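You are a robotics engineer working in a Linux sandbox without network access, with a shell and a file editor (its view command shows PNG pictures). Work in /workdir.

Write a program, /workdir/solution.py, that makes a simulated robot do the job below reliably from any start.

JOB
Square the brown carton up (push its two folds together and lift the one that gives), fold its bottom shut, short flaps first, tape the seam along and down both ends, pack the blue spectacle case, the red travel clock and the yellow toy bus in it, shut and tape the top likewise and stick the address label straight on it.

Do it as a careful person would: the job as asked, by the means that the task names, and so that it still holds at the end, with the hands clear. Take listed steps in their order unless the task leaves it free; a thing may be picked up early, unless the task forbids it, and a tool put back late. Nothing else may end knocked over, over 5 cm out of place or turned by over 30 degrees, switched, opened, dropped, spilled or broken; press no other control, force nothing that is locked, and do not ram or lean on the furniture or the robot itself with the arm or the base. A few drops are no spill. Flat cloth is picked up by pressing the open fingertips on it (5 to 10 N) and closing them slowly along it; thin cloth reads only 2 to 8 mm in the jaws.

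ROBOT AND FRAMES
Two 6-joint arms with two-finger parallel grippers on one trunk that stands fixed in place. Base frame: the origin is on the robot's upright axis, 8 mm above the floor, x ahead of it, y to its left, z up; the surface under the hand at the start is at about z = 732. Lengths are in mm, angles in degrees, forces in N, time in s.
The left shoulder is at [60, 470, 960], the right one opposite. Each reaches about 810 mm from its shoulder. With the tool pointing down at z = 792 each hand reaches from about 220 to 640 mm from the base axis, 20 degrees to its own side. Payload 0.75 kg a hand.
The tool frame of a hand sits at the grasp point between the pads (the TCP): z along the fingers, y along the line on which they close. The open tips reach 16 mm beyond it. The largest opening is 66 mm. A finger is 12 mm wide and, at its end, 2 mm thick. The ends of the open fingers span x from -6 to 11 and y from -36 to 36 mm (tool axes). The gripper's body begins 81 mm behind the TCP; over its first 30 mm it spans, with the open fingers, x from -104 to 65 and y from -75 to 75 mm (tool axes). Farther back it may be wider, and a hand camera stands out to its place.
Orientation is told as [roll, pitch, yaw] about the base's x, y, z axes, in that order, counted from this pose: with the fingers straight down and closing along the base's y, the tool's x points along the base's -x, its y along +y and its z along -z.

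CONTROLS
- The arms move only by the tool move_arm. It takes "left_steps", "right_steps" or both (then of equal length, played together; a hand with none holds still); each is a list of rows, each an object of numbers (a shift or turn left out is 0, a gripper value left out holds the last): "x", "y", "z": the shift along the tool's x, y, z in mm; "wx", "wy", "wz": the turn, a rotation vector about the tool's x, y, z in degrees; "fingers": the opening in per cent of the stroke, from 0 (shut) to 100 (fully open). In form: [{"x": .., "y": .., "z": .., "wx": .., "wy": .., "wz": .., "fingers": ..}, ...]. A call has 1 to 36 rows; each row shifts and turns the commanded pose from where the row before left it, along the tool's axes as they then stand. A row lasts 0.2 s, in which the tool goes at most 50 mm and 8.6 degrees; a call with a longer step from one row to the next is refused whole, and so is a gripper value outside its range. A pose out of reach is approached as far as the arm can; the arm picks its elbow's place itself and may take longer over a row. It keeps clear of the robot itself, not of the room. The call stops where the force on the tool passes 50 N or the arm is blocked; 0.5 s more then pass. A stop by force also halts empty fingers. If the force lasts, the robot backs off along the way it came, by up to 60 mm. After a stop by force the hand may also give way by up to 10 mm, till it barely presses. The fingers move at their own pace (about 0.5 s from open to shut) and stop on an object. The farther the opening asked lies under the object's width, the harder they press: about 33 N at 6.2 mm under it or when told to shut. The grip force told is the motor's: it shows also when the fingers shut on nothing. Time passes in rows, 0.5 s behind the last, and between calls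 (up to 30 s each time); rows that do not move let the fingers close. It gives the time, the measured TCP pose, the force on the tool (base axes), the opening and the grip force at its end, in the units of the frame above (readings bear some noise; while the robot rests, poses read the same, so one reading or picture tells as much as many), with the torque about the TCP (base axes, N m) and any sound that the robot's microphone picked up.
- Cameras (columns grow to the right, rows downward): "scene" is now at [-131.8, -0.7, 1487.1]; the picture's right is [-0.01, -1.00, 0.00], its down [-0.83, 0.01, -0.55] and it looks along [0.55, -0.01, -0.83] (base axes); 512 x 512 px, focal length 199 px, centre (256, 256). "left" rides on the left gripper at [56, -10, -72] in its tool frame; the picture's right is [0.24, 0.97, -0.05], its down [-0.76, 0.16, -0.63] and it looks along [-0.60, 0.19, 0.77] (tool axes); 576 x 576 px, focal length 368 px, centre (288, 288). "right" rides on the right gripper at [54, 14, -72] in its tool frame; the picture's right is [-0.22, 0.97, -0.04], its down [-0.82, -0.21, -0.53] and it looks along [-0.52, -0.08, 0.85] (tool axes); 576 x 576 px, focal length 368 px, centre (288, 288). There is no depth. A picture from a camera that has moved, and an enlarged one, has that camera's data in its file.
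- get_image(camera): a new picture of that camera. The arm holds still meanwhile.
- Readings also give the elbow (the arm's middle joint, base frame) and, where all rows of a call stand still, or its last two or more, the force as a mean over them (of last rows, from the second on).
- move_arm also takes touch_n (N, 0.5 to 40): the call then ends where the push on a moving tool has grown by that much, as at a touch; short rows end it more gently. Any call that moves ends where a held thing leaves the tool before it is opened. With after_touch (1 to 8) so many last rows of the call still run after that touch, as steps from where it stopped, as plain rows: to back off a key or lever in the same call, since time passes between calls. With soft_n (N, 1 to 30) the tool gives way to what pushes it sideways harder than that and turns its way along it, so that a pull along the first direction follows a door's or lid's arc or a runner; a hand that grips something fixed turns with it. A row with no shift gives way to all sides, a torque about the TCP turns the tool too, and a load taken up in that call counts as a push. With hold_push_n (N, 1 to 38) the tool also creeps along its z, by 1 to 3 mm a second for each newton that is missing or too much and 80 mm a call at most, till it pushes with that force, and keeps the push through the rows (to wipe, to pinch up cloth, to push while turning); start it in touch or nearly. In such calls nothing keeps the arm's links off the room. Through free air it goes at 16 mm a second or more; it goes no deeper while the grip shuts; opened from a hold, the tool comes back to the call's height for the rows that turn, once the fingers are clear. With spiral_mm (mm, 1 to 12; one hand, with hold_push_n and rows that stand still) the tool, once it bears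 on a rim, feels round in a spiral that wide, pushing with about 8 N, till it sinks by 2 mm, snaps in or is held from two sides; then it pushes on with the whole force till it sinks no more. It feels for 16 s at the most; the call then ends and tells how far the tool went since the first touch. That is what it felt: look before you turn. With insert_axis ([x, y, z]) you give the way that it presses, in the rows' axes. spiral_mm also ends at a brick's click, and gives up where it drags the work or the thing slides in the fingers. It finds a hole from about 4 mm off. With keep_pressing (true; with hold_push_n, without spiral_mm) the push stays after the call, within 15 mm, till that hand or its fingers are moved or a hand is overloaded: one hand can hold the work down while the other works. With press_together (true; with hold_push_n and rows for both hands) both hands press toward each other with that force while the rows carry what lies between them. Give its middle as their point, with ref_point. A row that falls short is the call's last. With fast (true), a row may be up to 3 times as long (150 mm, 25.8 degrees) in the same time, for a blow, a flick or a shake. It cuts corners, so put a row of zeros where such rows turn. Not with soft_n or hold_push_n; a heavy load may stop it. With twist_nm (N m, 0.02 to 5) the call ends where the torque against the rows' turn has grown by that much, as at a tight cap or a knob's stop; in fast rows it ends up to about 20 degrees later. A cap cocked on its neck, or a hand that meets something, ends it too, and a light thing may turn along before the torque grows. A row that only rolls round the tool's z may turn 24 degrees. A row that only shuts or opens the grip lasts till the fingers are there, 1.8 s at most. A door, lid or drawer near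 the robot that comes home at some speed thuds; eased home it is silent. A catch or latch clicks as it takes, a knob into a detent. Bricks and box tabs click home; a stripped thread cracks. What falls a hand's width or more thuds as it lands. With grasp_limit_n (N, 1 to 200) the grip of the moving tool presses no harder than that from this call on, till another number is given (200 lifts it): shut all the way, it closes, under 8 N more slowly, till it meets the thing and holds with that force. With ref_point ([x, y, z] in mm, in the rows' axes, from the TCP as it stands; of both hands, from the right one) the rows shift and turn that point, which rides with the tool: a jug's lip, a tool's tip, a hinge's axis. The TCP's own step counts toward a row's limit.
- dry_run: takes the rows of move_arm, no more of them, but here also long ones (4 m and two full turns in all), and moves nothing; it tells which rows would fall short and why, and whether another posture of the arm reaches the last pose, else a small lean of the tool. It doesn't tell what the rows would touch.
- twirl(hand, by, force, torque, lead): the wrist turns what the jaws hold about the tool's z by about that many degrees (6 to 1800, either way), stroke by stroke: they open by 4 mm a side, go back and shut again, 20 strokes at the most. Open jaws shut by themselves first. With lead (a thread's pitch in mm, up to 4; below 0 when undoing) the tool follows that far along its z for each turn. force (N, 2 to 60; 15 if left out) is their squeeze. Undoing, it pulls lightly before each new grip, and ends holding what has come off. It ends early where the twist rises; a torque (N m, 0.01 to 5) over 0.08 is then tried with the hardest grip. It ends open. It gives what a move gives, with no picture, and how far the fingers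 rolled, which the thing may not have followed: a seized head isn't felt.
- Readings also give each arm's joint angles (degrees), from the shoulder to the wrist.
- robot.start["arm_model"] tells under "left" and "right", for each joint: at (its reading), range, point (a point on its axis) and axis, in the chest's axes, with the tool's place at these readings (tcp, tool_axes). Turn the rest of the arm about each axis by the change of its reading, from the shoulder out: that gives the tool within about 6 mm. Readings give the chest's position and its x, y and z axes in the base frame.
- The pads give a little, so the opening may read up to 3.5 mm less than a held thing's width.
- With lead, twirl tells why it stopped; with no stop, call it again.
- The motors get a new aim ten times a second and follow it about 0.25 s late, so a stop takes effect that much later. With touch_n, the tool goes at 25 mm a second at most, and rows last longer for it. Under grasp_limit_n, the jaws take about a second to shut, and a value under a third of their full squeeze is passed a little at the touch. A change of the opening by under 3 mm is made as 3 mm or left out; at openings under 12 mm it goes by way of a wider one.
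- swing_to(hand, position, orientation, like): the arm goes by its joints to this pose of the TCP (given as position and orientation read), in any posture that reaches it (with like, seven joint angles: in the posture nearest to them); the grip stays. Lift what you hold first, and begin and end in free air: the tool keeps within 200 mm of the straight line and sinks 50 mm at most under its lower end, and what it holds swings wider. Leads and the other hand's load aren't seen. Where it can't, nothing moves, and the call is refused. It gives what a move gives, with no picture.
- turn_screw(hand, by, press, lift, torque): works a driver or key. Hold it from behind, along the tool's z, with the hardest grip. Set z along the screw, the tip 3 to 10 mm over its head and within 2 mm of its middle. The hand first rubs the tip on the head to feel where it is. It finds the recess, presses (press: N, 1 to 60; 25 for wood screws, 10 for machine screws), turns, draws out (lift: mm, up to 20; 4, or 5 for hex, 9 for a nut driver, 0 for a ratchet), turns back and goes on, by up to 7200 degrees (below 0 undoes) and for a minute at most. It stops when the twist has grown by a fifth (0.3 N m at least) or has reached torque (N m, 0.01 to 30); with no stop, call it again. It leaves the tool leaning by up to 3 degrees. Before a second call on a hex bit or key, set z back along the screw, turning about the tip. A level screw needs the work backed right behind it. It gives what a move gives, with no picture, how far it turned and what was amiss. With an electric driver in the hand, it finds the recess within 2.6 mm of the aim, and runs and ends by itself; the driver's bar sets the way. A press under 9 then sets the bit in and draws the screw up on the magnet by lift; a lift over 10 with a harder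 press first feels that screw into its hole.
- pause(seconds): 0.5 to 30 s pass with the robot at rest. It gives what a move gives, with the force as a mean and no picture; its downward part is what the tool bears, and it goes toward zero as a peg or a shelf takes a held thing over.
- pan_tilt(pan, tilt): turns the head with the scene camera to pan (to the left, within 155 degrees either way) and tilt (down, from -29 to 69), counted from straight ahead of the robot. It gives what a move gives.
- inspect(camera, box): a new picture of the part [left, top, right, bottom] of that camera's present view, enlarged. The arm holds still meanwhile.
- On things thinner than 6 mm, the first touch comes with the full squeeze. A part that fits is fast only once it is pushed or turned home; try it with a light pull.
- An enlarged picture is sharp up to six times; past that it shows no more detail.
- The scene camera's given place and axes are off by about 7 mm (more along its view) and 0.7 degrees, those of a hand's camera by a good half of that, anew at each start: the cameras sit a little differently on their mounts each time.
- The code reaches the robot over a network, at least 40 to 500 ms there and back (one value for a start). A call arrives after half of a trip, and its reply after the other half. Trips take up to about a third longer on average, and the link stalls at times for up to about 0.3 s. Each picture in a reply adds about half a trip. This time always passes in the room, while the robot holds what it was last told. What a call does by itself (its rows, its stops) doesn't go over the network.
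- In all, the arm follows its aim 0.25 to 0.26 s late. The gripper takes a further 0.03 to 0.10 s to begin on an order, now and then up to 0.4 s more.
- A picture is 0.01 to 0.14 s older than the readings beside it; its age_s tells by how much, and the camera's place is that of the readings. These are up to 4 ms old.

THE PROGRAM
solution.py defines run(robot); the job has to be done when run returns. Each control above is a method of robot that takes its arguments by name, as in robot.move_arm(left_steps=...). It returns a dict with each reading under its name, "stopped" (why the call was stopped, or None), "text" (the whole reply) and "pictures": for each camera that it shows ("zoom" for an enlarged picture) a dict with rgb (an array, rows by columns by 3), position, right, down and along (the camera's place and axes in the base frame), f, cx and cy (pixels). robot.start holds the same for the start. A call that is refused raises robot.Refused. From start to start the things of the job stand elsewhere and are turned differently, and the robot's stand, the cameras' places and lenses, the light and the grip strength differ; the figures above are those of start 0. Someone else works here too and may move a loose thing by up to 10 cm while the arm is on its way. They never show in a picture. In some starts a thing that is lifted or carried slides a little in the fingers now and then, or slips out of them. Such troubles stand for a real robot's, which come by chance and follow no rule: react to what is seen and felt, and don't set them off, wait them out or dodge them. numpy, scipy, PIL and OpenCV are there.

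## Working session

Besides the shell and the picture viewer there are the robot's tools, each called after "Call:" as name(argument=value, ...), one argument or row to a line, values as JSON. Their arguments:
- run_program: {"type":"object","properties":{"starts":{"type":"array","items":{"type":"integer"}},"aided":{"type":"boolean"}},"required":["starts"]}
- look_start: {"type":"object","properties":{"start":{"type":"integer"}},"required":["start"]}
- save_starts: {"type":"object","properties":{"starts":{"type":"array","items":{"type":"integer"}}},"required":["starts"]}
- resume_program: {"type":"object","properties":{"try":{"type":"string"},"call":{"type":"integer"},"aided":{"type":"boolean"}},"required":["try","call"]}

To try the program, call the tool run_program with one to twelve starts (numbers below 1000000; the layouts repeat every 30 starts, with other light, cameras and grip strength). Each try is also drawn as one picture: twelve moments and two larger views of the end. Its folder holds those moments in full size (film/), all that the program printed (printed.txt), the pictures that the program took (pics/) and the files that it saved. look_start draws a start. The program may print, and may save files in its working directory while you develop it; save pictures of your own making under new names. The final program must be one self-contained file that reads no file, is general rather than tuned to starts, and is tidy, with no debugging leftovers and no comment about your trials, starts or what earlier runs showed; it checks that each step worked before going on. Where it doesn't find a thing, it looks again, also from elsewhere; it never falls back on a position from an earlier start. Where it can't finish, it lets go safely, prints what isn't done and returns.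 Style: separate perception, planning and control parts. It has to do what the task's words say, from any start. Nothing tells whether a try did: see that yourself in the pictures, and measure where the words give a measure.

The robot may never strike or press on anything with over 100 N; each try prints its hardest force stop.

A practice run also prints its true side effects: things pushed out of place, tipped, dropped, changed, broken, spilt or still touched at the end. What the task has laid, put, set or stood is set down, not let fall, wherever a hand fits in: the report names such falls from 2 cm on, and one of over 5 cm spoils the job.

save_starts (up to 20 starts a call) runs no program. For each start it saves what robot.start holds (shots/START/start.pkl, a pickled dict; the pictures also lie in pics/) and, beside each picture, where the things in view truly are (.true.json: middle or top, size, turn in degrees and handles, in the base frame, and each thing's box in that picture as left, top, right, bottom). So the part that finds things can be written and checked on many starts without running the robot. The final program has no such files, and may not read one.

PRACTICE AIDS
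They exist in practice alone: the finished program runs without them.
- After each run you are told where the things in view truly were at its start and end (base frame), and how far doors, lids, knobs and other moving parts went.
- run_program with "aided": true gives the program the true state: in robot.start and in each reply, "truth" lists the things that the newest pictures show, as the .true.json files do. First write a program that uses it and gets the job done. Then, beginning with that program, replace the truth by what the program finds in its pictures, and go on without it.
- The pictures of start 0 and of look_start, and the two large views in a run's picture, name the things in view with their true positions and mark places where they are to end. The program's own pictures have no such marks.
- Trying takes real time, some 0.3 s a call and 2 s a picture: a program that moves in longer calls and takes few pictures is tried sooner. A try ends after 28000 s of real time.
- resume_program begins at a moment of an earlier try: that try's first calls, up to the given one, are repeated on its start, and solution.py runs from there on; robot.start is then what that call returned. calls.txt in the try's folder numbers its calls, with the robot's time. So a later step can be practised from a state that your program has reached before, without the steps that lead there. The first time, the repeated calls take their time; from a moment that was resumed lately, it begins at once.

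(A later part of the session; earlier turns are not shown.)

Call:
run_program(
  starts=[10],
  aided=true,
)

```text
start 10: the program ran to its end; ended at 6 s after 4 calls; force stops 0; side effects: none; picture: runs/003_start10/film.png
truly, at the start (base frame, mm): brown carton middle [402.0, -170.0, 748.0], turned -109.0 degrees; blue spectacle case middle [388.0, 142.0, 763.0], turned 30.0 degrees; brown carton inside top [359.0, -156.0, 819.0], turned -109.0 degrees; red travel clock middle [526.0, 250.0, 760.0], turned 143.0 degrees; yellow toy bus middle [367.0, 28.0, 766.0], turned 27.0 degrees; address label middle [551.0, 71.0, 821.0], turned -95.0 degrees; brown carton left wall middle [413.0, -137.0, 754.0], turned to 2.0 degrees (shut 90.0, open 0.0); brown carton left bottom flap middle [335.0, -110.0, 754.0], turned to 0.0 degrees (shut 90.0, open 0.0); brown carton front bottom flap middle [320.0, -142.0, 748.0], turned to 0.0 degrees (shut 90.0, open 0.0); brown carton back wall middle [357.0, -303.0, 756.0], turned to 178.0 degrees (shut 90.0, open 0.0); brown carton back bottom flap middle [275.0, -275.0, 756.0], turned to 0.0 degrees (shut 90.0, open 0.0); brown carton left top flap middle [491.0, -163.0, 754.0], turned to 0.0 degrees (shut 90.0, open 0.0); brown carton front top flap middle [483.0, -198.0, 748.0], turned to 0.0 degrees (shut 90.0, open 0.0); brown carton back top flap middle [438.0, -330.0, 756.0], turned to 0.0 degrees (shut 90.0, open 0.0); label feeder middle [577.0, 68.0, 783.0], turned -95.0 degrees; red tape gun middle [456.0, -530.0, 775.0], turned -2.0 degrees
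truly, at the end (base frame, mm): brown carton middle [402.0, -170.0, 748.0], turned -109.0 degrees; blue spectacle case middle [388.0, 142.0, 763.0], turned 30.0 degrees; brown carton inside top [359.0, -156.0, 819.0], turned -109.0 degrees; red travel clock middle [526.0, 250.0, 760.0], turned 143.0 degrees; yellow toy bus middle [367.0, 28.0, 766.0], turned 27.0 degrees; address label middle [551.0, 71.0, 821.0], turned -95.0 degrees; red tape gun middle [456.0, -530.0, 775.0], turned -2.0 degrees
truly, parts that move: brown carton left wall turns from 90 (shut) to 0 (open) degrees: 2 at the start, 2 to 2 on the way, 2 at the end; brown carton left bottom flap turns from 90 (shut) to 0 (open) degrees: 0 at the start, 0 to 0 on the way, 0 at the end; brown carton front bottom flap turns from 90 (shut) to 0 (open) degrees: 0 at the start, 0 to 0 on the way, 0 at the end; brown carton back wall turns from 90 (shut) to 0 (open) degrees: 178 at the start, 178 to 178 on the way, 178 at the end; brown carton back bottom flap turns from 90 (shut) to 0 (open) degrees: 0 at the start, 0 to 0 on the way, 0 at the end; brown carton left top flap turns from 90 (shut) to 0 (open) degrees: 0 at the start, 0 to 0 on the way, 0 at the end; brown carton front top flap turns from 90 (shut) to 0 (open) degrees: 0 at the start, 0 to 0 on the way, 0 at the end; brown carton back top flap turns from 90 (shut) to 0 (open) degrees: 0 at the start, 0 to 0 on the way, 0 at the end
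, 1265.9]
right_position: [253.5, -751.9, 1092.0]
right_orientation: [1.1, 0.7, 0.2]
right_force: [1.4, -2.1, 0.8]
right_torque: [-0.03, -0.03, -0.06]
right_gripper_width: 66.0
right_gripper_force: 0.1
right_joint angles: [-55.6, -2.2, 0.0, 86.6, 0.1, 97.0, -55.8]
right_elbow: [86.9, -510.1, 1262.0]
chest position: [-0.0, -0.1, 960.1]
chest axes: [[1.0, -0.0001, 0.0], [0.0001, 1.0, 0.0], [0.0, 0.0, 1.0]]
head pan, tilt: [0.1, 57.5]
a scene (512, 512, 3) {'position': array([-133.2,    0. , 1485.6]), 'right': array([ 9.e-04, -1.e+00,  0.e+00]), 'down': array([-8.437e-01, -8.000e-04, -5.369e-01]), 'along': array([ 5.369e-01,  5.000e-04, -8.437e-01]), 'f': 225.7, 'cx': 256.0, 'cy': 256.0, 'age_s': 0.092}
taken
{'name': 'brown carton', 'centre': [402.0, -170.0, 748.0], 'size': [210.0, 101.0, 4.0], 'yaw': -109.0, 'tilt': 0, 'foot_top_z': [746.0, 749.0]}
{'name': 'blue spectacle case', 'centre': [388.0, 142.0, 763.0], 'size': [156.0, 56.0, 33.0], 'yaw': 30.0, 'tilt': 0, 'foot_top_z': [746.0, 779.0]}
{'name': 'brown carton inside', 'top': [359.0, -156.0, 819.0], 'size': [198.0, 128.0], 'yaw': -109.0}
{'name': 'red travel clock', 'centre': [526.0, 250.0, 760.0], 'size': [54.0, 54.0, 27.0], 'yaw': 143.0, 'tilt': 0, 'foot_top_z': [746.0, 773.0]}
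{'name': 'yellow toy bus', 'centre': [367.0, 28.0, 766.0], 'size': [99.0, 42.0, 40.0], 'yaw': 27.0, 'tilt': 0, 'foot_top_z': [746.0, 785.0]}
{'name': 'address label', 'centre': [551.0, 71.0, 821.0], 'size': [76.0, 114.0, 0.0], 'yaw': -95.0, 'tilt': 0, 'foot_top_z': [820.0, 822.0]}
{'name': 'red tape gun', 'centre': [456.0, -530.0, 775.0], 'size': [307.0, 125.0, 58.0], 'yaw': -2.0, 'tilt': 0, 'foot_top_z': [746.0, 804.0], 'handles': [[362.0, -544.0, 775.0]]}
clock: 5.5
left_position: [342.2, 449.1, 1094.8]
left_orientation: [0.1, 1.1, 0.1]
left_force: [2.3, -0.1, 0.8]
left_torque: [0.01, -0.04, 0.0]
left_gripper_width: 66.0
left_gripper_force: 0.1
left_joint angles: [4.3, -13.4, 0.0, 97.9, 0.0, 96.6, 4.3]
left_elbow: [48.1, 471.1, 1265.8]
right_position: [253.5, -751.9, 1092.0]
right_orientation: [1.2, 0.7, 0.2]
right_force: [1.3, -1.5, 0.4]
right_torque: [-0.05, -0.02, -0.02]
right_gripper_width: 66.0
right_gripper_force: 0.0
right_joint angles: [-55.6, -2.2, 0.0, 86.6, 0.1, 97.0, -55.9]
right_elbow: [87.0, -509.0, 1262.1]
left joints allow a turn about the tool's z of: [180.0, -170.0]
chest position: [-0.0, -0.1, 960.1]
chest axes: [[1.0, 0.0, 0.0], [0.0, 1.0, 0.0], [0.0, 0.0, 1.0]]
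head pan, tilt: [0.1, 57.5] dict_keys([])
```

```bash
cd /workdir && ls -R runs | head -40; head -40 runs/003_start10/printed.txt; cat runs/003_start10/calls.txt
```

```text
runs:
003_start10

runs/003_start10:
a_scene.png
calls.txt
film
film.png
pics
printed.txt
solution.py

runs/003_start10/film:
00_0s.png
01_0s.png
02_0s.png
03_5s.png
04_5s.png
05_5s.png
06_5s.png
07_5s.png
08_5s.png
09_6s.png
10_6s.png
11_6s.png

runs/003_start10/pics:
000_left.json
000_left.png
000_right.json
000_right.png
000_scene.json
000_scene.png
003_scene.json
003_scene.png
clock: 1.7
left_position: [352.6, 448.4, 1094.5]
left_orientation: [0.2, 1.1, 0.1]
left_force: [2.1, -0.9, 1.2]
left_torque: [0.03, -0.05, 0.04]
left_gripper_width: 66.0
left_gripper_force: 0.0
left_joint angles: [4.3, -11.4, 0.0, 96.1, -0.1, 96.5, 4.3]
left_elbow: [59.0, 470.1, 1265.9]
right_position: [371.0, -192.2, 1006.2]
right_orientation: [-0.8, 0.8, 0.3]
right_force: [0.6, 0.3, 1.2]
right_torque: [-0.01, 0.02, -0.03]
right_gripper_width: 66.0
right_gripper_force: 0.1
right_joint angles: [41.8, 12.4, 0.0, 84.1, 0.0, 84.6, 41.5]
right_elbow: [152.0, -388.0, 1240.1]
chest position: [-0.0, -0.1, 960.1]
chest axes: [[1.0, 0.0001, 0.0], [-0.0001, 1.0, 0.0], [0.0, 0.0, 1.0]]
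head pan, tilt: [0.1, 57.5]
dict_keys(['stopped', 'text', 'clock', 'left_position', 'left_orientation', 'left_force', 'left_torque', 'left_gripper_width', 'left_gripper_force', 'left_joint angles', 'left_elbow', 'right_position', 'right_orientation', 'right_force', 'right_torque', 'right_gripper_width', 'right_gripper_force', 'right_joint angles', 'right_elbow', 'chest position', 'chest axes', 'head pan, tilt', 'truth', 'pictures'])
clock: 4.4
left_position: [352.5, 448.3, 1094.3]
left_orientation: [0.1, 1.1, 0.1]
left_force: [1.9, -1.2, 0.8]
left_torque: [0.01, -0.05, 0.06]
left_gripper_width: 66.0
left_gripper_force: 0.1
left_joint angles: [4.3, -11.5, 0.0, 96.1, 0.0, 96.5, 4.3]
left_elbow: [59.0, 470.1, 1265.9]
right_position: [253.5, -751.9, 1092.0]
right_orientation: [1.1, 0.7, 0.2]
right_force: [1.4, -2.1, 0.8]
right_torque: [-0.03, -0.03, -0.06]
right_gripper_width: 66.0
right_gripper_force: 0.1
right_joint angles: [-55.6, -2.2, 0.0, 86.6, 0.1, 97.0, -55.8]
right_elbow: [86.9, -510.1, 1262.0]
chest position: [-0.0, -0.1, 960.1]
chest axes: [[1.0, -0.0001, 0.0], [0.0001, 1.0, 0.0], [0.0, 0.0, 1.0]]
1 1.7 s swing_to
2 4.4 s swing_to
3 4.5 s get_image
4 5.5 s move_arm
```

View /workdir/runs/003_start10/film.png

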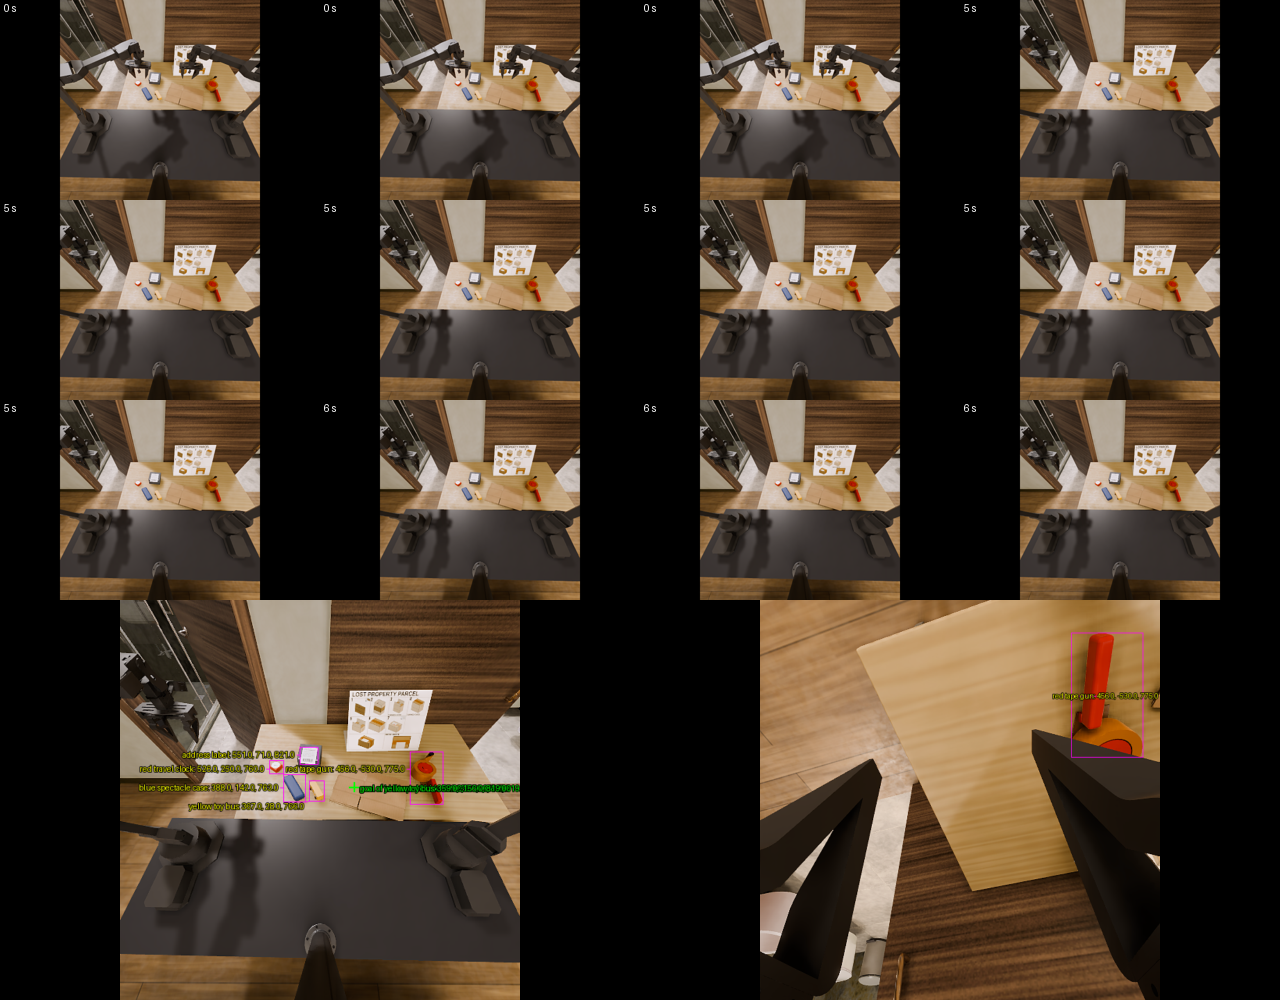

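```bash
mkdir -p /workdir/dev && cd /workdir && cat > dev/lib0.py <<'E'
import numpy as np, json, pickle
from PIL import Image
from scipy.spatial.transform import Rotation as Rot

DOWN = np.diag([-1.0, 1.0, -1.0])
def R_from_rpy(rpy): return Rot.from_euler('xyz', rpy, degrees=True).as_matrix() @ DOWN
def rpy_from_R(R): return Rot.from_matrix(R @ DOWN.T).as_euler('xyz', degrees=True)
def unit(v):
    v = np.asarray(v, float); return v / np.linalg.norm(v)
def rot(axis, deg): return Rot.from_rotvec(unit(axis) * np.radians(deg)).as_matrix()
def frame(z, y=None, x=None):
    z = unit(z)
    if y is not None:
        x = unit(np.cross(y, z))
    else:
        x = unit(np.asarray(x, float) - np.dot(x, z) * z)
    return np.column_stack([x, np.cross(z, x), z])
def project(p, P):
    d = np.asarray(P, float) - p['position']
    z = d @ p['along']
    return np.stack([p['cx'] + p['f'] * (d @ p['right']) / z, p['cy'] + p['f'] * (d @ p['down']) / z], -1)
def truth(r):
    t = r.get('truth') or []
    return {x['name']: x for x in (t['things'] if isinstance(t, dict) else t)}
def sv(r, n):
    for k, p in r['pictures'].items():
        Image.fromarray(p['rgb']).save(f'{n}.png')
        pickle.dump(p, open(f'{n}.pkl', 'wb'))
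        return p
def zoom(robot, pic, P, half_mm, name, cam='scene'):
    c = project(pic, P); h = half_mm * pic['f'] / ((np.asarray(P) - pic['position']) @ pic['along'])
    n = pic['rgb'].shape[0]
    box = [int(max(0, c[0]-h)), int(max(0, c[1]-h)), int(min(n, c[0]+h)), int(min(n, c[1]+h))]
    r = robot.inspect(camera=cam, box=box)
    p = sv(r, name); print(name, box, p['rgb'].shape, p['f'], p['cx'], p['cy'], p['along'])
    return r
E
cat dev/lib0.py > solution.py; cat >> solution.py <<'E'
def run(robot):
    s = robot.start
    mount = {}
    for h in ['left', 'right']:
        R = R_from_rpy(s[h+'_orientation']); p = s['pictures'][h]
        mount[h] = (R.T @ (p['position'] - s[h+'_position']), R.T @ np.column_stack([p['right'], p['down'], p['along']]))
    r=robot.swing_to(hand='left',position=[350,450,1100],orientation=[0,0,0])
    r=robot.swing_to(hand='right',position=[250,-750,1100],orientation=[0,0,0])
    r=robot.get_image(camera='scene'); pic=sv(r,'a')
    zoom(robot,pic,[760,-380,880],240,'leaf')
    zoom(robot,pic,[790,-270,950],130,'leaf1')
    zoom(robot,pic,[790,-480,950],130,'leaf2')
    r=zoom(robot,pic,[456,-530,775],170,'gun'); print(truth(r).keys())
    r=zoom(robot,pic,[570,70,800],100,'feed'); print(truth(r).keys())
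    r=zoom(robot,pic,[380,-230,750],220,'cart'); print(truth(r).keys())
    def view(h, P, dirn, dist, name):
        Rc = frame(dirn, y=[0.01,0,-1] if abs(unit(dirn)[2])<0.95 else [-1,0,0])
        R = Rc @ mount[h][1].T
        pos = np.array(P) - dist*unit(dirn) - R @ mount[h][0]
        try:
            r = robot.swing_to(hand=h, position=list(map(float,pos)), orientation=list(map(float,rpy_from_R(R))))
            print(name, pos, r[h+'_position'], r[h+'_joint angles'])
            sv(robot.get_image(camera=h), name)
        except robot.Refused as e:
            print(name, 'refused', e)
    view('right',[456,-530,775],[0,0,-1],380,'g0')
    view('right',[540,-520,775],[0,0,-1],220,'g1')
    view('right',[560,-520,775],[0,-0.8,-1],240,'g2')
    view('right',[540,-520,775],[0,0,-1],300,'g3')
    view('right',[560,-520,775],[0,0.8,-1],240,'g4')
    view('right',[440,-520,775],[0,0,-1],220,'g5')
    view('left',[560,70,810],[0,0,-1],220,'f0')
    view('left',[540,70,800],[1,0,-1],220,'f1')
    view('left',[540,70,800],[0,-1,-0.7],220,'f2')
    view('left',[420,-60,750],[0,-1,-1.2],300,'c0')
    view('left',[420,-60,750],[0,-1,-1.2],170,'c1')
E
```

```text
(no output)
```

Call:
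run_program(
  starts=[10],
  aided=true,
)

```text
start 10: the program ran to its end; ended at 36 s after 30 calls; force stops 0; side effects: wj label is still touched; wj spectacles is still touched; picture: runs/004_start10/film.png
truly, at the start (base frame, mm): brown carton middle [402.0, -170.0, 748.0], turned -109.0 degrees; blue spectacle case middle [388.0, 142.0, 763.0], turned 30.0 degrees; brown carton inside top [359.0, -156.0, 819.0], turned -109.0 degrees; red travel clock middle [526.0, 250.0, 760.0], turned 143.0 degrees; yellow toy bus middle [367.0, 28.0, 766.0], turned 27.0 degrees; address label middle [551.0, 71.0, 821.0], turned -95.0 degrees; brown carton left wall middle [413.0, -137.0, 754.0], turned to 2.0 degrees (shut 90.0, open 0.0); brown carton left bottom flap middle [335.0, -110.0, 754.0], turned to 0.0 degrees (shut 90.0, open 0.0); brown carton front bottom flap middle [320.0, -142.0, 748.0], turned to 0.0 degrees (shut 90.0, open 0.0); brown carton back wall middle [357.0, -303.0, 756.0], turned to 178.0 degrees (shut 90.0, open 0.0); brown carton back bottom flap middle [275.0, -275.0, 756.0], turned to 0.0 degrees (shut 90.0, open 0.0); brown carton left top flap middle [491.0, -163.0, 754.0], turned to 0.0 degrees (shut 90.0, open 0.0); brown carton front top flap middle [483.0, -198.0, 748.0], turned to 0.0 degrees (shut 90.0, open 0.0); brown carton back top flap middle [438.0, -330.0, 756.0], turned to 0.0 degrees (shut 90.0, open 0.0); label feeder middle [577.0, 68.0, 783.0], turned -95.0 degrees; red tape gun middle [456.0, -530.0, 775.0], turned -2.0 degrees
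truly, at the end (base frame, mm): brown carton middle [402.0, -170.0, 748.0], turned -109.0 degrees; blue spectacle case middle [408.0, 98.0, 762.0], turned 27.0 degrees; brown carton inside top [359.0, -156.0, 819.0], turned -109.0 degrees; red travel clock middle [504.0, 237.0, 760.0], turned 137.0 degrees; yellow toy bus middle [369.0, 25.0, 766.0], turned 23.0 degrees; address label middle [551.0, 68.0, 821.0], turned -92.0 degrees; red tape gun middle [456.0, -530.0, 775.0], turned -2.0 degrees; label feeder middle [577.0, 68.0, 783.0], turned -95.0 degrees; brown carton left wall middle [413.0, -137.0, 754.0], turned to 2.0 degrees (shut 90.0, open 0.0); brown carton left bottom flap middle [335.0, -110.0, 754.0], turned to 0.0 degrees (shut 90.0, open 0.0); brown carton left top flap middle [491.0, -163.0, 754.0], turned to 0.0 degrees (shut 90.0, open 0.0); brown carton right top flap middle [424.0, -362.0, 750.0], turned to -0.0 degrees (shut 90.0, open 0.0); brown carton front bottom flap middle [320.0, -142.0, 748.0], turned to 0.0 degrees (shut 90.0, open 0.0); brown carton front top flap middle [483.0, -198.0, 748.0], turned to 0.0 degrees (shut 90.0, open 0.0); brown carton back top flap middle [438.0, -330.0, 756.0], turned to 0.0 degrees (shut 90.0, open 0.0); brown carton right wall middle [345.0, -336.0, 750.0], turned to 2.0 degrees (shut 90.0, open 0.0)
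truly, parts that move: brown carton left wall turns from 90 (shut) to 0 (open) degrees: 2 at the start, 2 to 2 on the way, 2 at the end; brown carton left bottom flap turns from 90 (shut) to 0 (open) degrees: 0 at the start, 0 to 0 on the way, 0 at the end; brown carton front bottom flap turns from 90 (shut) to 0 (open) degrees: 0 at the start, 0 to 0 on the way, 0 at the end; brown carton back wall turns from 90 (shut) to 0 (open) degrees: 178 at the start, 178 to 178 on the way, 178 at the end; brown carton back bottom flap turns from 90 (shut) to 0 (open) degrees: 0 at the start, 0 to 0 on the way, 0 at the end; brown carton left top flap turns from 90 (shut) to 0 (open) degrees: 0 at the start, 0 to 0 on the way, 0 at the end; brown carton front top flap turns from 90 (shut) to 0 (open) degrees: 0 at the start, 0 to 0 on the way, 0 at the end; brown carton back top flap turns from 90 (shut) to 0 (open) degrees: 0 at the start, 0 to 0 on the way, 0 at the end
leaf [288, 103, 397, 213] (512, 512, 3) 1050.4 -146.6 712.1 [ 5.369e-01  5.000e-04 -8.437e-01]
leaf1 [289, 108, 351, 169] (512, 512, 3) 1863.6 -272.5 1226.3 [ 5.369e-01  5.000e-04 -8.437e-01]
leaf2 [339, 108, 401, 170] (512, 512, 3) 1863.6 -685.4 1222.2 [ 5.369e-01  5.000e-04 -8.437e-01]
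gun [344, 185, 428, 269] (512, 512, 3) 1375.5 -536.4 432.8 [ 5.369e-01  5.000e-04 -8.437e-01]
dict_keys(['brown carton', 'blue spectacle case', 'brown carton inside', 'red travel clock', 'yellow toy bus', 'address label', 'red tape gun'])
feed [216, 179, 263, 226] (512, 512, 3) 2458.4 435.7 838.8 [ 5.369e-01  5.000e-04 -8.437e-01]
dict_keys(['brown carton', 'blue spectacle case', 'brown carton inside', 'red travel clock', 'yellow toy bus', 'address label', 'red tape gun'])
cart [258, 191, 369, 301] (512, 512, 3) 1040.9 -9.2 302.1 [ 5.369e-01  5.000e-04 -8.437e-01]
dict_keys(['brown carton', 'blue spectacle case', 'brown carton inside', 'red travel clock', 'yellow toy bus', 'address label', 'red tape gun'])
g0 [ 461.92    -528.38134 1063.82204] [461.9, -530.8, 1054.5] [-12.0, -13.8, 0.0, 114.9, 10.7, 40.2, 151.0]
g1 [ 545.92    -518.38134  903.82204] [543.5, -520.5, 899.8] [-7.6, 12.6, 0.0, 116.2, 19.9, 11.7, 143.3]
g2 [ 561.52369855 -431.67399048  894.92439466] [558.5, -435.3, 885.5] [24.6, 59.9, 0.0, 57.6, -67.8, 107.9, -68.6]
g3 [ 545.92    -518.38134  983.82204] [545.1, -515.4, 969.7] [-7.1, 5.8, 0.0, 109.6, 9.7, 25.6, 153.5]
g4 refused it found no way there; nothing moved
g5 [ 445.92    -518.38134  903.82204] [445.1, -515.1, 895.5] [-9.8, -1.9, 0.0, 137.2, 49.9, 8.0, 111.3]
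f0 [561.8975   76.69574 944.75262] [559.3, 81.3, 931.5] [45.4, 43.6, 0.0, 54.4, -28.7, 59.2, -145.0]
f1 [446.05724373  76.69574    896.6262265 ] [446.8, 81.2, 876.9] [63.9, 41.7, 0.0, 99.4, -104.5, 66.1, -60.6]
f2 [546.67208101 179.25871725 878.89688256] [543.7, 178.3, 872.1] [10.6, 56.0, 0.0, 78.1, 96.9, 84.0, 24.5]
c0 [426.66528699  75.94341596 916.25908349] [425.2, 76.7, 898.4] [28.2, 35.2, 0.0, 102.6, 99.5, 61.9, 24.0]
c1 [426.66528699  -7.280556   816.39031714] [449.1, -4.2, 863.6] [35.6, 48.9, 0.0, 86.4, 110.0, 57.6, 16.3]
```

```bash
cd /workdir && cat > dev/mont.py <<'E'
import sys, os
from PIL import Image, ImageDraw
def mont(files, out, cols=3, size=512):
    ims=[]
    for f in files:
        im=Image.open(f).convert('RGB'); w,h=im.size; s=size/max(w,h)
        im=im.resize((int(w*s),int(h*s)),Image.LANCZOS)
        d=ImageDraw.Draw(im); t=os.path.basename(os.path.dirname(f))[-9:]+'/'+os.path.basename(f)[:-4]
        d.rectangle([0,0,6*len(t)+4,12],fill=(0,0,0)); d.text((2,0),t,fill=(255,255,0)); ims.append(im)
    rows=(len(ims)+cols-1)//cols
    hh=max(i.size[1] for i in ims)
    W=Image.new('RGB',(cols*size,rows*hh))
    for i,im in enumerate(ims): W.paste(im,((i%cols)*size,(i//cols)*hh))
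    W.save(out)
if __name__=='__main__':
    mont(sys.argv[3:], '/workdir/tmp/m.png', int(sys.argv[1]), int(sys.argv[2]))
E
cd runs/004_start10; python3 ../../dev/mont.py 3 512 leaf.png leaf1.png leaf2.png gun.png feed.png cart.png; cp ../../tmp/m.png ../../tmp/m1.png;  python3 ../../dev/mont.py 3 576 g0.png g1.png g2.png g5.png f0.png f1.png f2.png c0.png c1.png
```

```text
(no output)
```

View /workdir/tmp/m1.png

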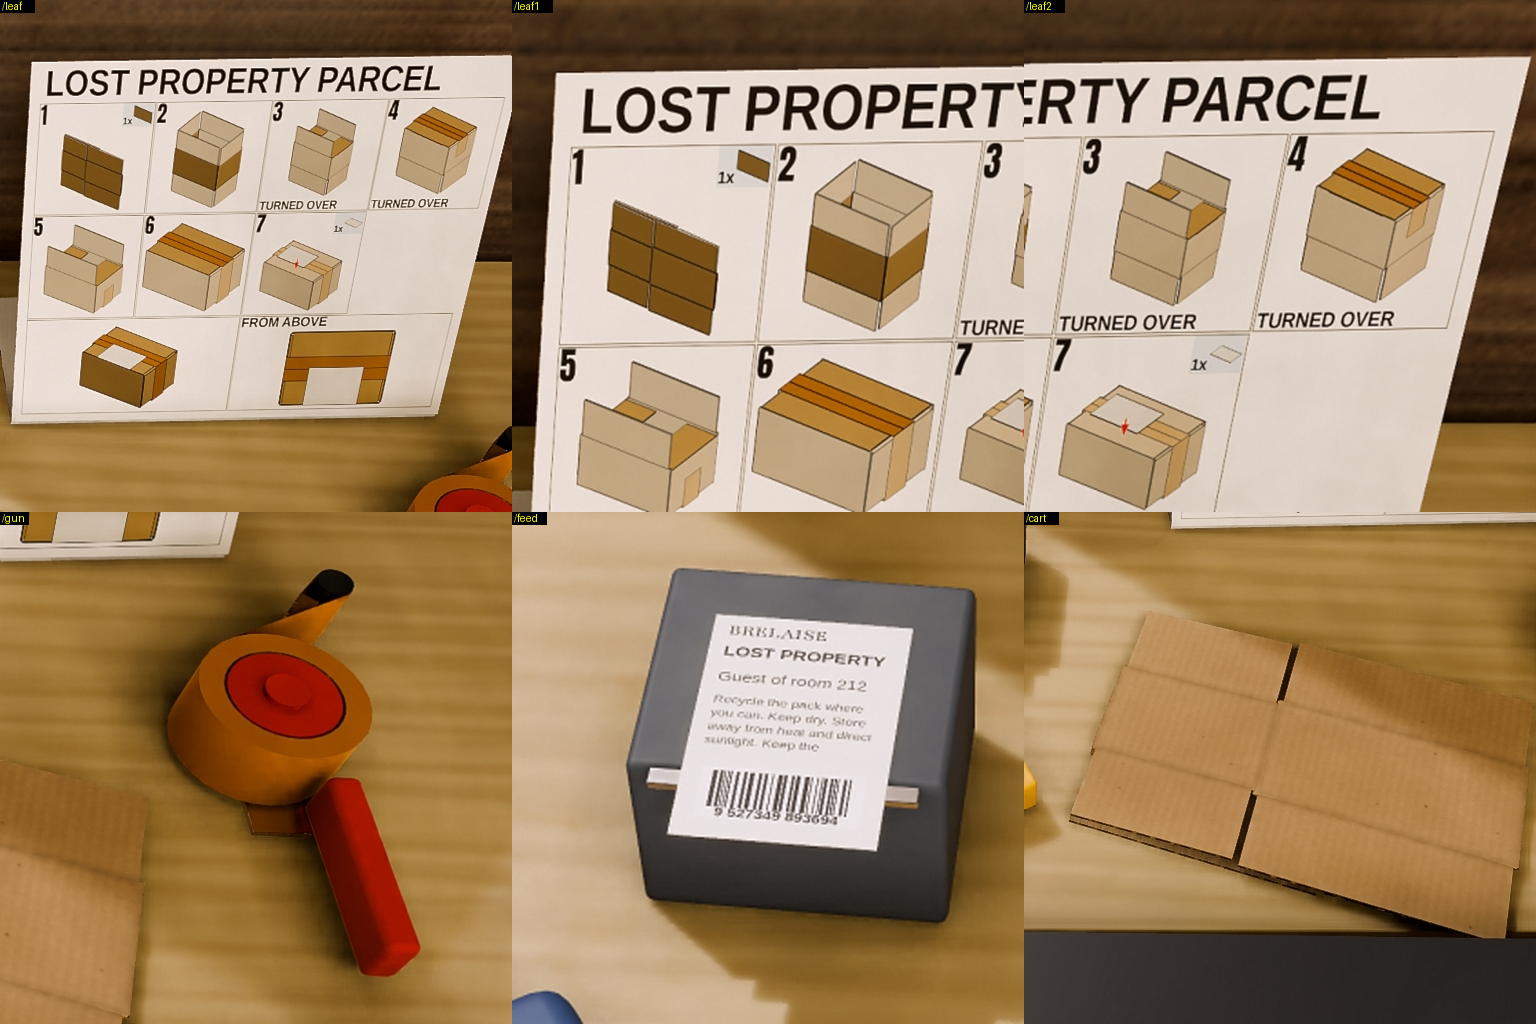

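View /workdir/tmp/m.png

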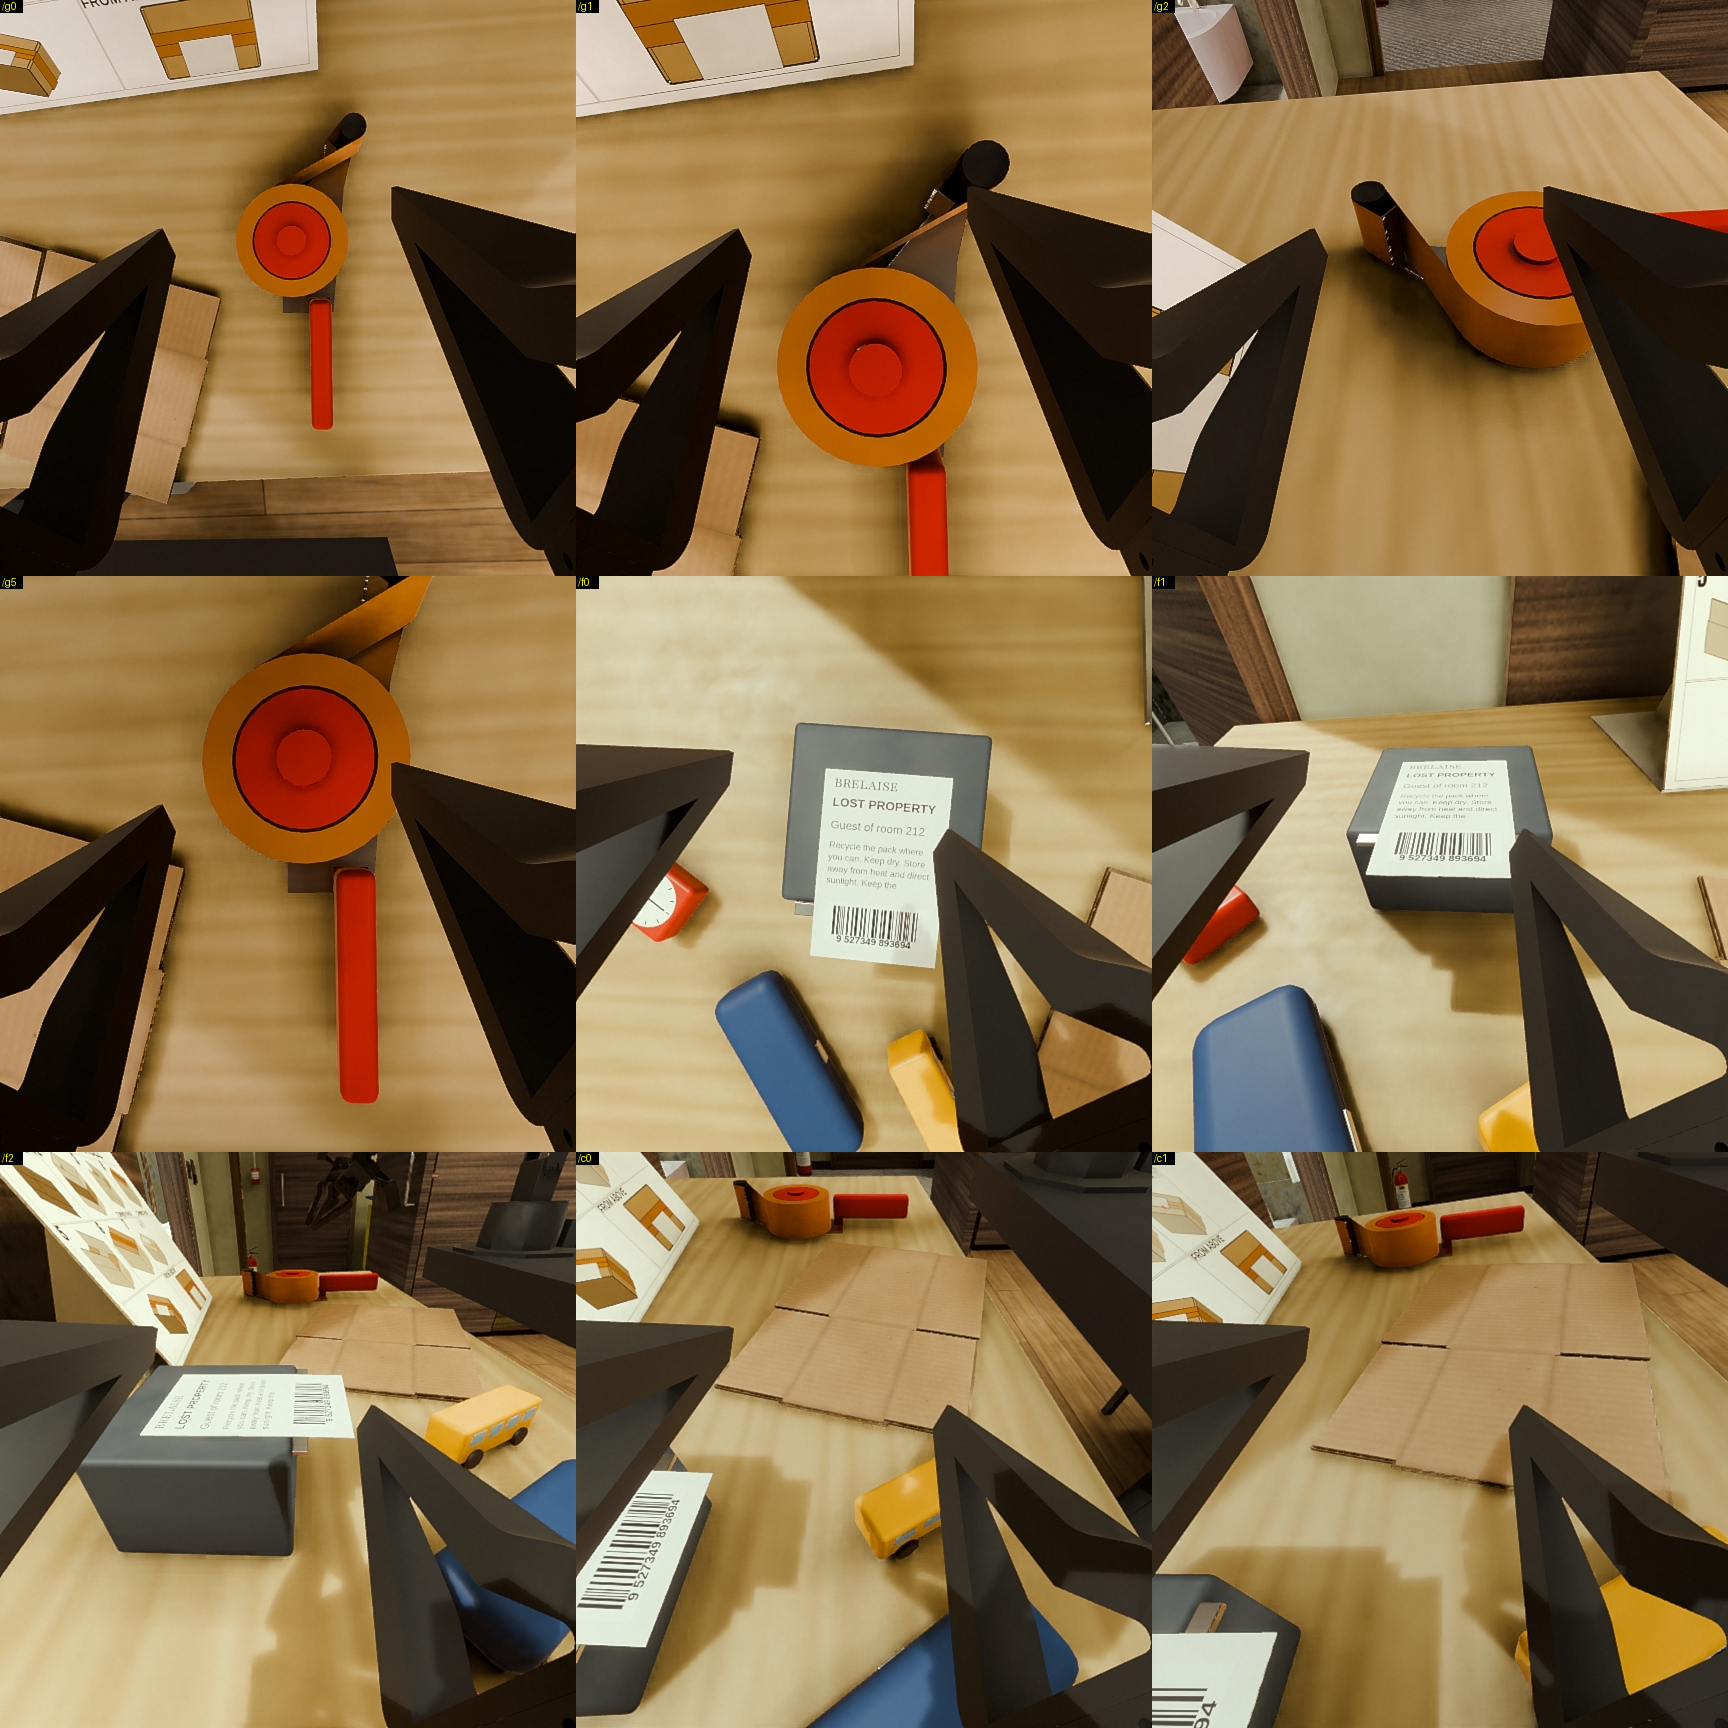

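```bash
cd /workdir && cat > dev/kin0.py <<'E'
SIDE = {'left': 1.0, 'right': -1.0}
UPPER, FORE, HAND, CRANK = 305.9, 300.0, 199.7, 11.31
LIMITS = np.array([[-175, 175], [-104, 70], [2, 178], [-175, 175], [-105, 126], [-175, 175]], float)
def Rx(a): c, s = np.cos(np.radians(a)), np.sin(np.radians(a)); return np.array([[1, 0, 0], [0, c, -s], [0, s, c]])
def Ry(a): c, s = np.cos(np.radians(a)), np.sin(np.radians(a)); return np.array([[c, 0, s], [0, 1, 0], [-s, 0, c]])
def Rz(a): c, s = np.cos(np.radians(a)), np.sin(np.radians(a)); return np.array([[c, -s, 0], [s, c, 0], [0, 0, 1]])
def shoulder(h): return np.array([60.0, 470.0 * SIDE[h], 960.0])
def fk(h, q, full=False):
    s = -SIDE[h]
    R1 = Rz(s * q[0])
    el = shoulder(h) + R1 @ Ry(q[1] + CRANK)[:, 2] * UPPER
    R3 = R1 @ Ry(q[1] + q[2])
    wr = el + R3[:, 2] * FORE
    R = R3 @ Rz(s * q[3]) @ Ry(q[4]) @ Rz(s * q[5])
    p = wr + R[:, 2] * HAND
    return (p, R, el, wr) if full else (p, R)
def ik_all(h, p, R):
    s = -SIDE[h]
    w = np.asarray(p) - R[:, 2] * HAND - shoulder(h)
    d = np.linalg.norm(w)
    if d >= UPPER + FORE or d < 60: return []
    a1 = np.degrees(np.arctan2(w[1], w[0]))
    lean = np.degrees(np.arctan2(np.hypot(w[0], w[1]), w[2]))
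    up = lean - np.degrees(np.arccos((UPPER**2 + d*d - FORE**2) / (2*UPPER*d)))
    fo = lean + np.degrees(np.arccos((FORE**2 + d*d - UPPER**2) / (2*FORE*d)))
    M = (Rz(a1) @ Ry(fo)).T @ R
    out = []
    for sg in (1, -1):
        b = sg * np.degrees(np.arccos(np.clip(M[2, 2], -1, 1)))
        a = np.degrees(np.arctan2(sg*M[1, 2], sg*M[0, 2]))
        c = np.degrees(np.arctan2(sg*M[2, 1], -sg*M[2, 0]))
        out.append(np.array([s*a1, up - CRANK, fo - up + CRANK, s*a, b, s*c]))
    return out
def margin(q): return float(np.min(np.minimum(q - LIMITS[:, 0], LIMITS[:, 1] - q)))
def ik(h, p, R, near=None):
    c = [q for q in ik_all(h, p, R) if margin(q) > 0]
    if not c: return None
    return c[0] if near is None else min(c, key=lambda q: np.abs(q - near).sum())
def six(q7): return np.array(q7, float)[[0, 1, 3, 4, 5, 6]]
def seven(q): return [float(v) for v in (q[0], q[1], 0, q[2], q[3], q[4], q[5])]
def rotvec(R): return Rot.from_matrix(R).as_rotvec(degrees=True)
def from_rotvec(v): return Rot.from_rotvec(v, degrees=True).as_matrix()
def f1(v): return np.round(np.asarray(v, float), 1).tolist()

class Bot:
    def __init__(s, robot):
        s.robot = robot; s.r = robot.start; s.T = truth(robot.start)
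        s.cmd = {h: s.meas(h) for h in SIDE}
        s.n = 0
    def take(s, r):
        if 'left_position' in r: s.r = r
        s.T.update(truth(r)); return r
    def meas(s, h): return np.array(s.r[h + '_position']), R_from_rpy(s.r[h + '_orientation'])
    def q(s, h): return six(s.r[h + '_joint angles'])
    def force(s, h): return np.array(s.r[h + '_force'])
    def swing(s, h, p, R, near=None):
        q = ik(h, p, R, near)
        kw = {} if q is None else {'like': seven(q)}
        r = s.take(s.robot.swing_to(hand=h, position=[float(v) for v in p], orientation=[float(v) for v in rpy_from_R(R)], **kw))
        s.cmd[h] = (np.array(p, float), R)
        if r['stopped']: print('SWING STOPPED', r['stopped'])
        return r
    def move(s, left=None, right=None, step=30, turn=7, hold=0, **kw):
        """waypoints: (p, R, fingers) any may be None; both lists same length"""
        W = {h: (w if isinstance(w, list) else [w]) for h, w in (('left', left), ('right', right)) if w is not None}
        rows = {h: [] for h in W}; poses = {h: [] for h in W}
        cur = {h: s.cmd[h] for h in W}
        for i in range(max(len(w) for w in W.values())):
            tg = {}; n = 1
            for h in W:
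                w = W[h][min(i, len(W[h]) - 1)]; w = tuple(w) + (None,) * (3 - len(w))
                p = cur[h][0] if w[0] is None else np.array(w[0], float); R = cur[h][1] if w[1] is None else w[1]
                rv = rotvec(cur[h][1].T @ R); tg[h] = (p, rv, w[2])
                n = max(n, int(np.ceil(max(np.linalg.norm(p - cur[h][0]) / step, np.linalg.norm(rv) / turn) - 1e-6)))
            for h in W:
                p0, R0 = cur[h]; p, rv, g = tg[h]
                for k in range(1, n + 1):
                    pk, Rk = p0 + (p - p0) * k / n, R0 @ from_rotvec(rv * k / n)
                    d = cur[h][1].T @ (pk - cur[h][0]); row = dict(zip(('x', 'y', 'z', 'wx', 'wy', 'wz'), map(float, [*d, *(rv / n)])))
                    if g is not None: row['fingers'] = float(np.clip(g / 0.66, 0, 100))
                    rows[h].append(row); cur[h] = (pk, Rk); poses[h].append(cur[h])
        for h in W:
            rows[h] += [{'x': 0.0}] * hold; poses[h] += [cur[h]] * hold
        N = len(next(iter(rows.values())))
        for a in range(0, N, 36):
            before = {h: (s.cmd[h][0] - s.meas(h)[0], s.cmd[h][1] @ s.meas(h)[1].T) for h in W}
            r = s.take(s.robot.move_arm(**{h + '_steps': rows[h][a:a + 36] for h in W}, **kw))
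            extra = [l for l in r['text'].split('\n') if not any(l.startswith(x) for x in ('clock', 'left_', 'right_', 'chest', 'head', 'left joints', 'right joints'))]
            if extra: print('   >>', r['stopped'], extra)
            if r['stopped']:
                for h in W:
                    s.cmd[h] = (s.meas(h)[0] + before[h][0], before[h][1] @ s.meas(h)[1])
                return r
            for h in W: s.cmd[h] = poses[h][min(a + 35, N - 1)]
        return r
    def go(s, h, p=None, R=None, g=None, **kw): return s.move(**{h: (p, R, g)}, **kw)
    def by(s, h, d, **kw): return s.go(h, s.cmd[h][0] + np.array(d, float), **kw)
    def grip(s, h, g, **kw): return s.go(h, g=g, hold=1, **kw)
    def settle(s, h, p, R, n=2):
        for _ in range(n):
            mp, mR = s.meas(h)
            s.go(h, s.cmd[h][0] + np.asarray(p) - mp, R @ mR.T @ s.cmd[h][1])
    def st(s, h, tag=''):
        mp, mR = s.meas(h)
        print(f"{tag:10s} t={s.r['clock']} {h[0]} p={f1(mp)} lag={f1(mp - s.cmd[h][0])} rlag={f1(rotvec(mR @ s.cmd[h][1].T))} F={s.r[h+'_force']} w={s.r[h+'_gripper_width']}/{s.r[h+'_gripper_force']} q={np.round(s.q(h)).astype(int).tolist()}")
    def snap(s, cam, name):
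        r = s.take(s.robot.get_image(camera=cam)); p = sv(r, name)
        if cam == 'scene': s.scene = p
        else: pickle.dump({**p, 'r': {k: v for k, v in s.r.items() if k not in ('pictures',)}}, open(f'{name}.pkl', 'wb'))
        return p
    def zoom(s, P, half, name):
        pic = s.scene
        c = project(pic, P); hh = half * pic['f'] / ((np.asarray(P) - pic['position']) @ pic['along'])
        box = [int(max(0, c[0]-hh)), int(max(0, c[1]-hh)), int(min(512, c[0]+hh)), int(min(512, c[1]+hh))]
        return sv(s.take(s.robot.inspect(camera='scene', box=box)), name)
E
cat dev/lib0.py dev/kin0.py > dev/base.py
python3 - <<'E'
import sys; sys.path.insert(0,'dev')
from base import *
for s in range(0,30,5):
    d=pickle.load(open(f'shots/{s}/start.pkl','rb'))
    for h in SIDE:
        p,R=fk(h,six(d['arm_model'][h]['at']))
        Rm=R_from_rpy(d[h+'_orientation']); c=d['pictures'][h]
        print(s,h,f1(p-d[h+'_position']),f1(rotvec(R.T@Rm)), f1(ik(h,p,R)-six(d[h+'_joint angles'])), 'cam',f1(Rm.T@(c['position']-d[h+'_position'])),np.round(Rm.T@c['along'],2),c['f'])
    c=d['pictures']['scene'];print('   ',c['position'],c['f'],d['head pan, tilt'])
E
cat dev/base.py > solution.py; cat >> solution.py <<'E'
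import time
def run(robot):
    t0=time.time()
    b=Bot(robot)
    b.snap('scene','s0')
    b.swing('left',[350,450,1100],DOWN); b.st('left')
    print(robot.dry_run(left_steps=[{'z':-20},{'x':-900}])['text'])
    print(robot.dry_run(left_steps=[{'z':-20}]))
    cam=b.scene['position']
    P=np.array([300,0,1100.]); v=unit(P-cam)
    for i,R in enumerate([frame([0,1,0],y=v),frame([0,1,0],x=v),frame([0,1,0],x=-v)]):
        b.swing('right',P+[0,70,0],R); b.st('right')
        b.zoom(P+[0,-30,0],170,f'h{i}')
    b.zoom([150,-350,1100],300,'h3')
    b.grip('right',0); b.zoom(P+[0,40,0],70,'h4')
    b.swing('right',P+[0,70,0],frame([0,1,0],y=v));b.zoom(P+[0,40,0],70,'h5')
    b.swing('right',[350,-700,850],DOWN); b.st('right')
    for z in [800,785,780,775,770,765,760,755,750,745,740,750,760,770,780,800]:
        b.go('right',[350,-700,z],hold=2); b.st('right',str(z))
    r=b.go('right',[350,-700,740],touch_n=4); b.st('right','touch'); print(r['text'])
    b.by('right',[0,0,0],hold=2); b.st('right','hold')
    b.by('right',[0,0,30],hold=2); b.st('right','up')
    b.by('right',[0,0,30],hold=2); b.st('right','up')
    print('real',time.time()-t0)
E
```

```text
0 left [0.2, 0.0, -0.1] [-0.0, -0.0, 0.0] [-0.0, -0.0, 0.0, -0.0, 0.0, -0.0] cam [55.5, -10.3, -73.3] [-0.6   0.19  0.77] 368.1
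0 right [0.2, 0.4, -0.1] [-0.0, -0.0, 0.0] [-0.0, 0.0, -0.0, 0.0, -0.0, 0.0] cam [54.2, 14.9, -72.6] [-0.53 -0.08  0.85] 368.3
    [-1.3180e+02 -7.0000e-01  1.4871e+03] 199.0 [-0.6, 56.4]
5 left [0.2, -0.1, -0.2] [0.0, -0.0, -0.0] [0.0, -0.0, 0.0, 0.0, 0.0, -0.0] cam [42.5, -17.8, -68.0] [-0.63  0.18  0.76] 331.8
5 right [0.1, 0.3, -0.1] [0.0, -0.0, 0.1] [-0.0, -0.0, 0.0, 0.0, -0.0, -0.0] cam [48.0, 14.3, -68.2] [-0.59 -0.22  0.78] 383.2
    [-131.3   -2.1 1487.7] 231.5 [-1.6, 55.9]
10 left [0.0, -0.3, -0.2] [-0.0, -0.0, 0.0] [-0.0, 0.0, 0.0, -0.0, -0.0, -0.0] cam [48.7, -10.2, -69.5] [-0.56  0.2   0.8 ] 325.8
10 right [0.4, 0.4, -0.1] [-0.0, -0.1, 0.1] [-0.0, 0.0, 0.0, -0.0, -0.0, -0.0] cam [54.1, 13.6, -72.4] [-0.64 -0.14  0.75] 359.5
    [-1.3320e+02  1.0000e-01  1.4856e+03] 225.7 [0.1, 57.5]
15 left [0.3, -0.0, -0.1] [-0.0, -0.1, -0.1] [-0.0, 0.0, 0.0, -0.0, 0.0, 0.0] cam [55.4, -12.3, -71.5] [-0.5   0.19  0.84] 393.0
15 right [0.5, -0.0, 0.1] [-0.0, -0.0, 0.1] [0.0, 0.0, 0.0, 0.0, 0.0, -0.0] cam [53.0, 12.3, -71.9] [-0.54 -0.11  0.83] 392.7
    [-137.6  -30.4 1487.7] 259.3 [-23.7, 55.9]
20 left [0.1, -0.3, -0.3] [-0.0, -0.0, -0.0] [0.0, -0.1, -0.0, 0.0, 0.0, -0.0] cam [48.5, -13.1, -71.4] [-0.57  0.2   0.79] 390.2
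20 right [0.3, 0.4, 0.0] [0.0, -0.1, 0.1] [0.0, -0.0, -0.0, -0.0, -0.0, -0.0] cam [52.8, 15.4, -70.8] [-0.52 -0.21  0.83] 343.1
    [-1.206e+02  7.000e-01  1.502e+03] 239.3 [0.5, 45.8]
25 left [0.2, -0.5, -0.1] [-0.0, -0.0, 0.0] [0.0, 0.0, 0.0, -0.0, 0.0, 0.0] cam [48.6, -18.5, -72.8] [-0.56  0.16  0.81] 398.1
25 right [0.3, 0.4, -0.1] [0.1, -0.1, 0.0] [0.0, -0.0, -0.0, -0.0, -0.0, -0.0] cam [57.8, 11.2, -71.9] [-0.53 -0.09  0.84] 369.2
    [-119.1   -4.  1504.7] 205.0 [-2.6, 44.1]
```

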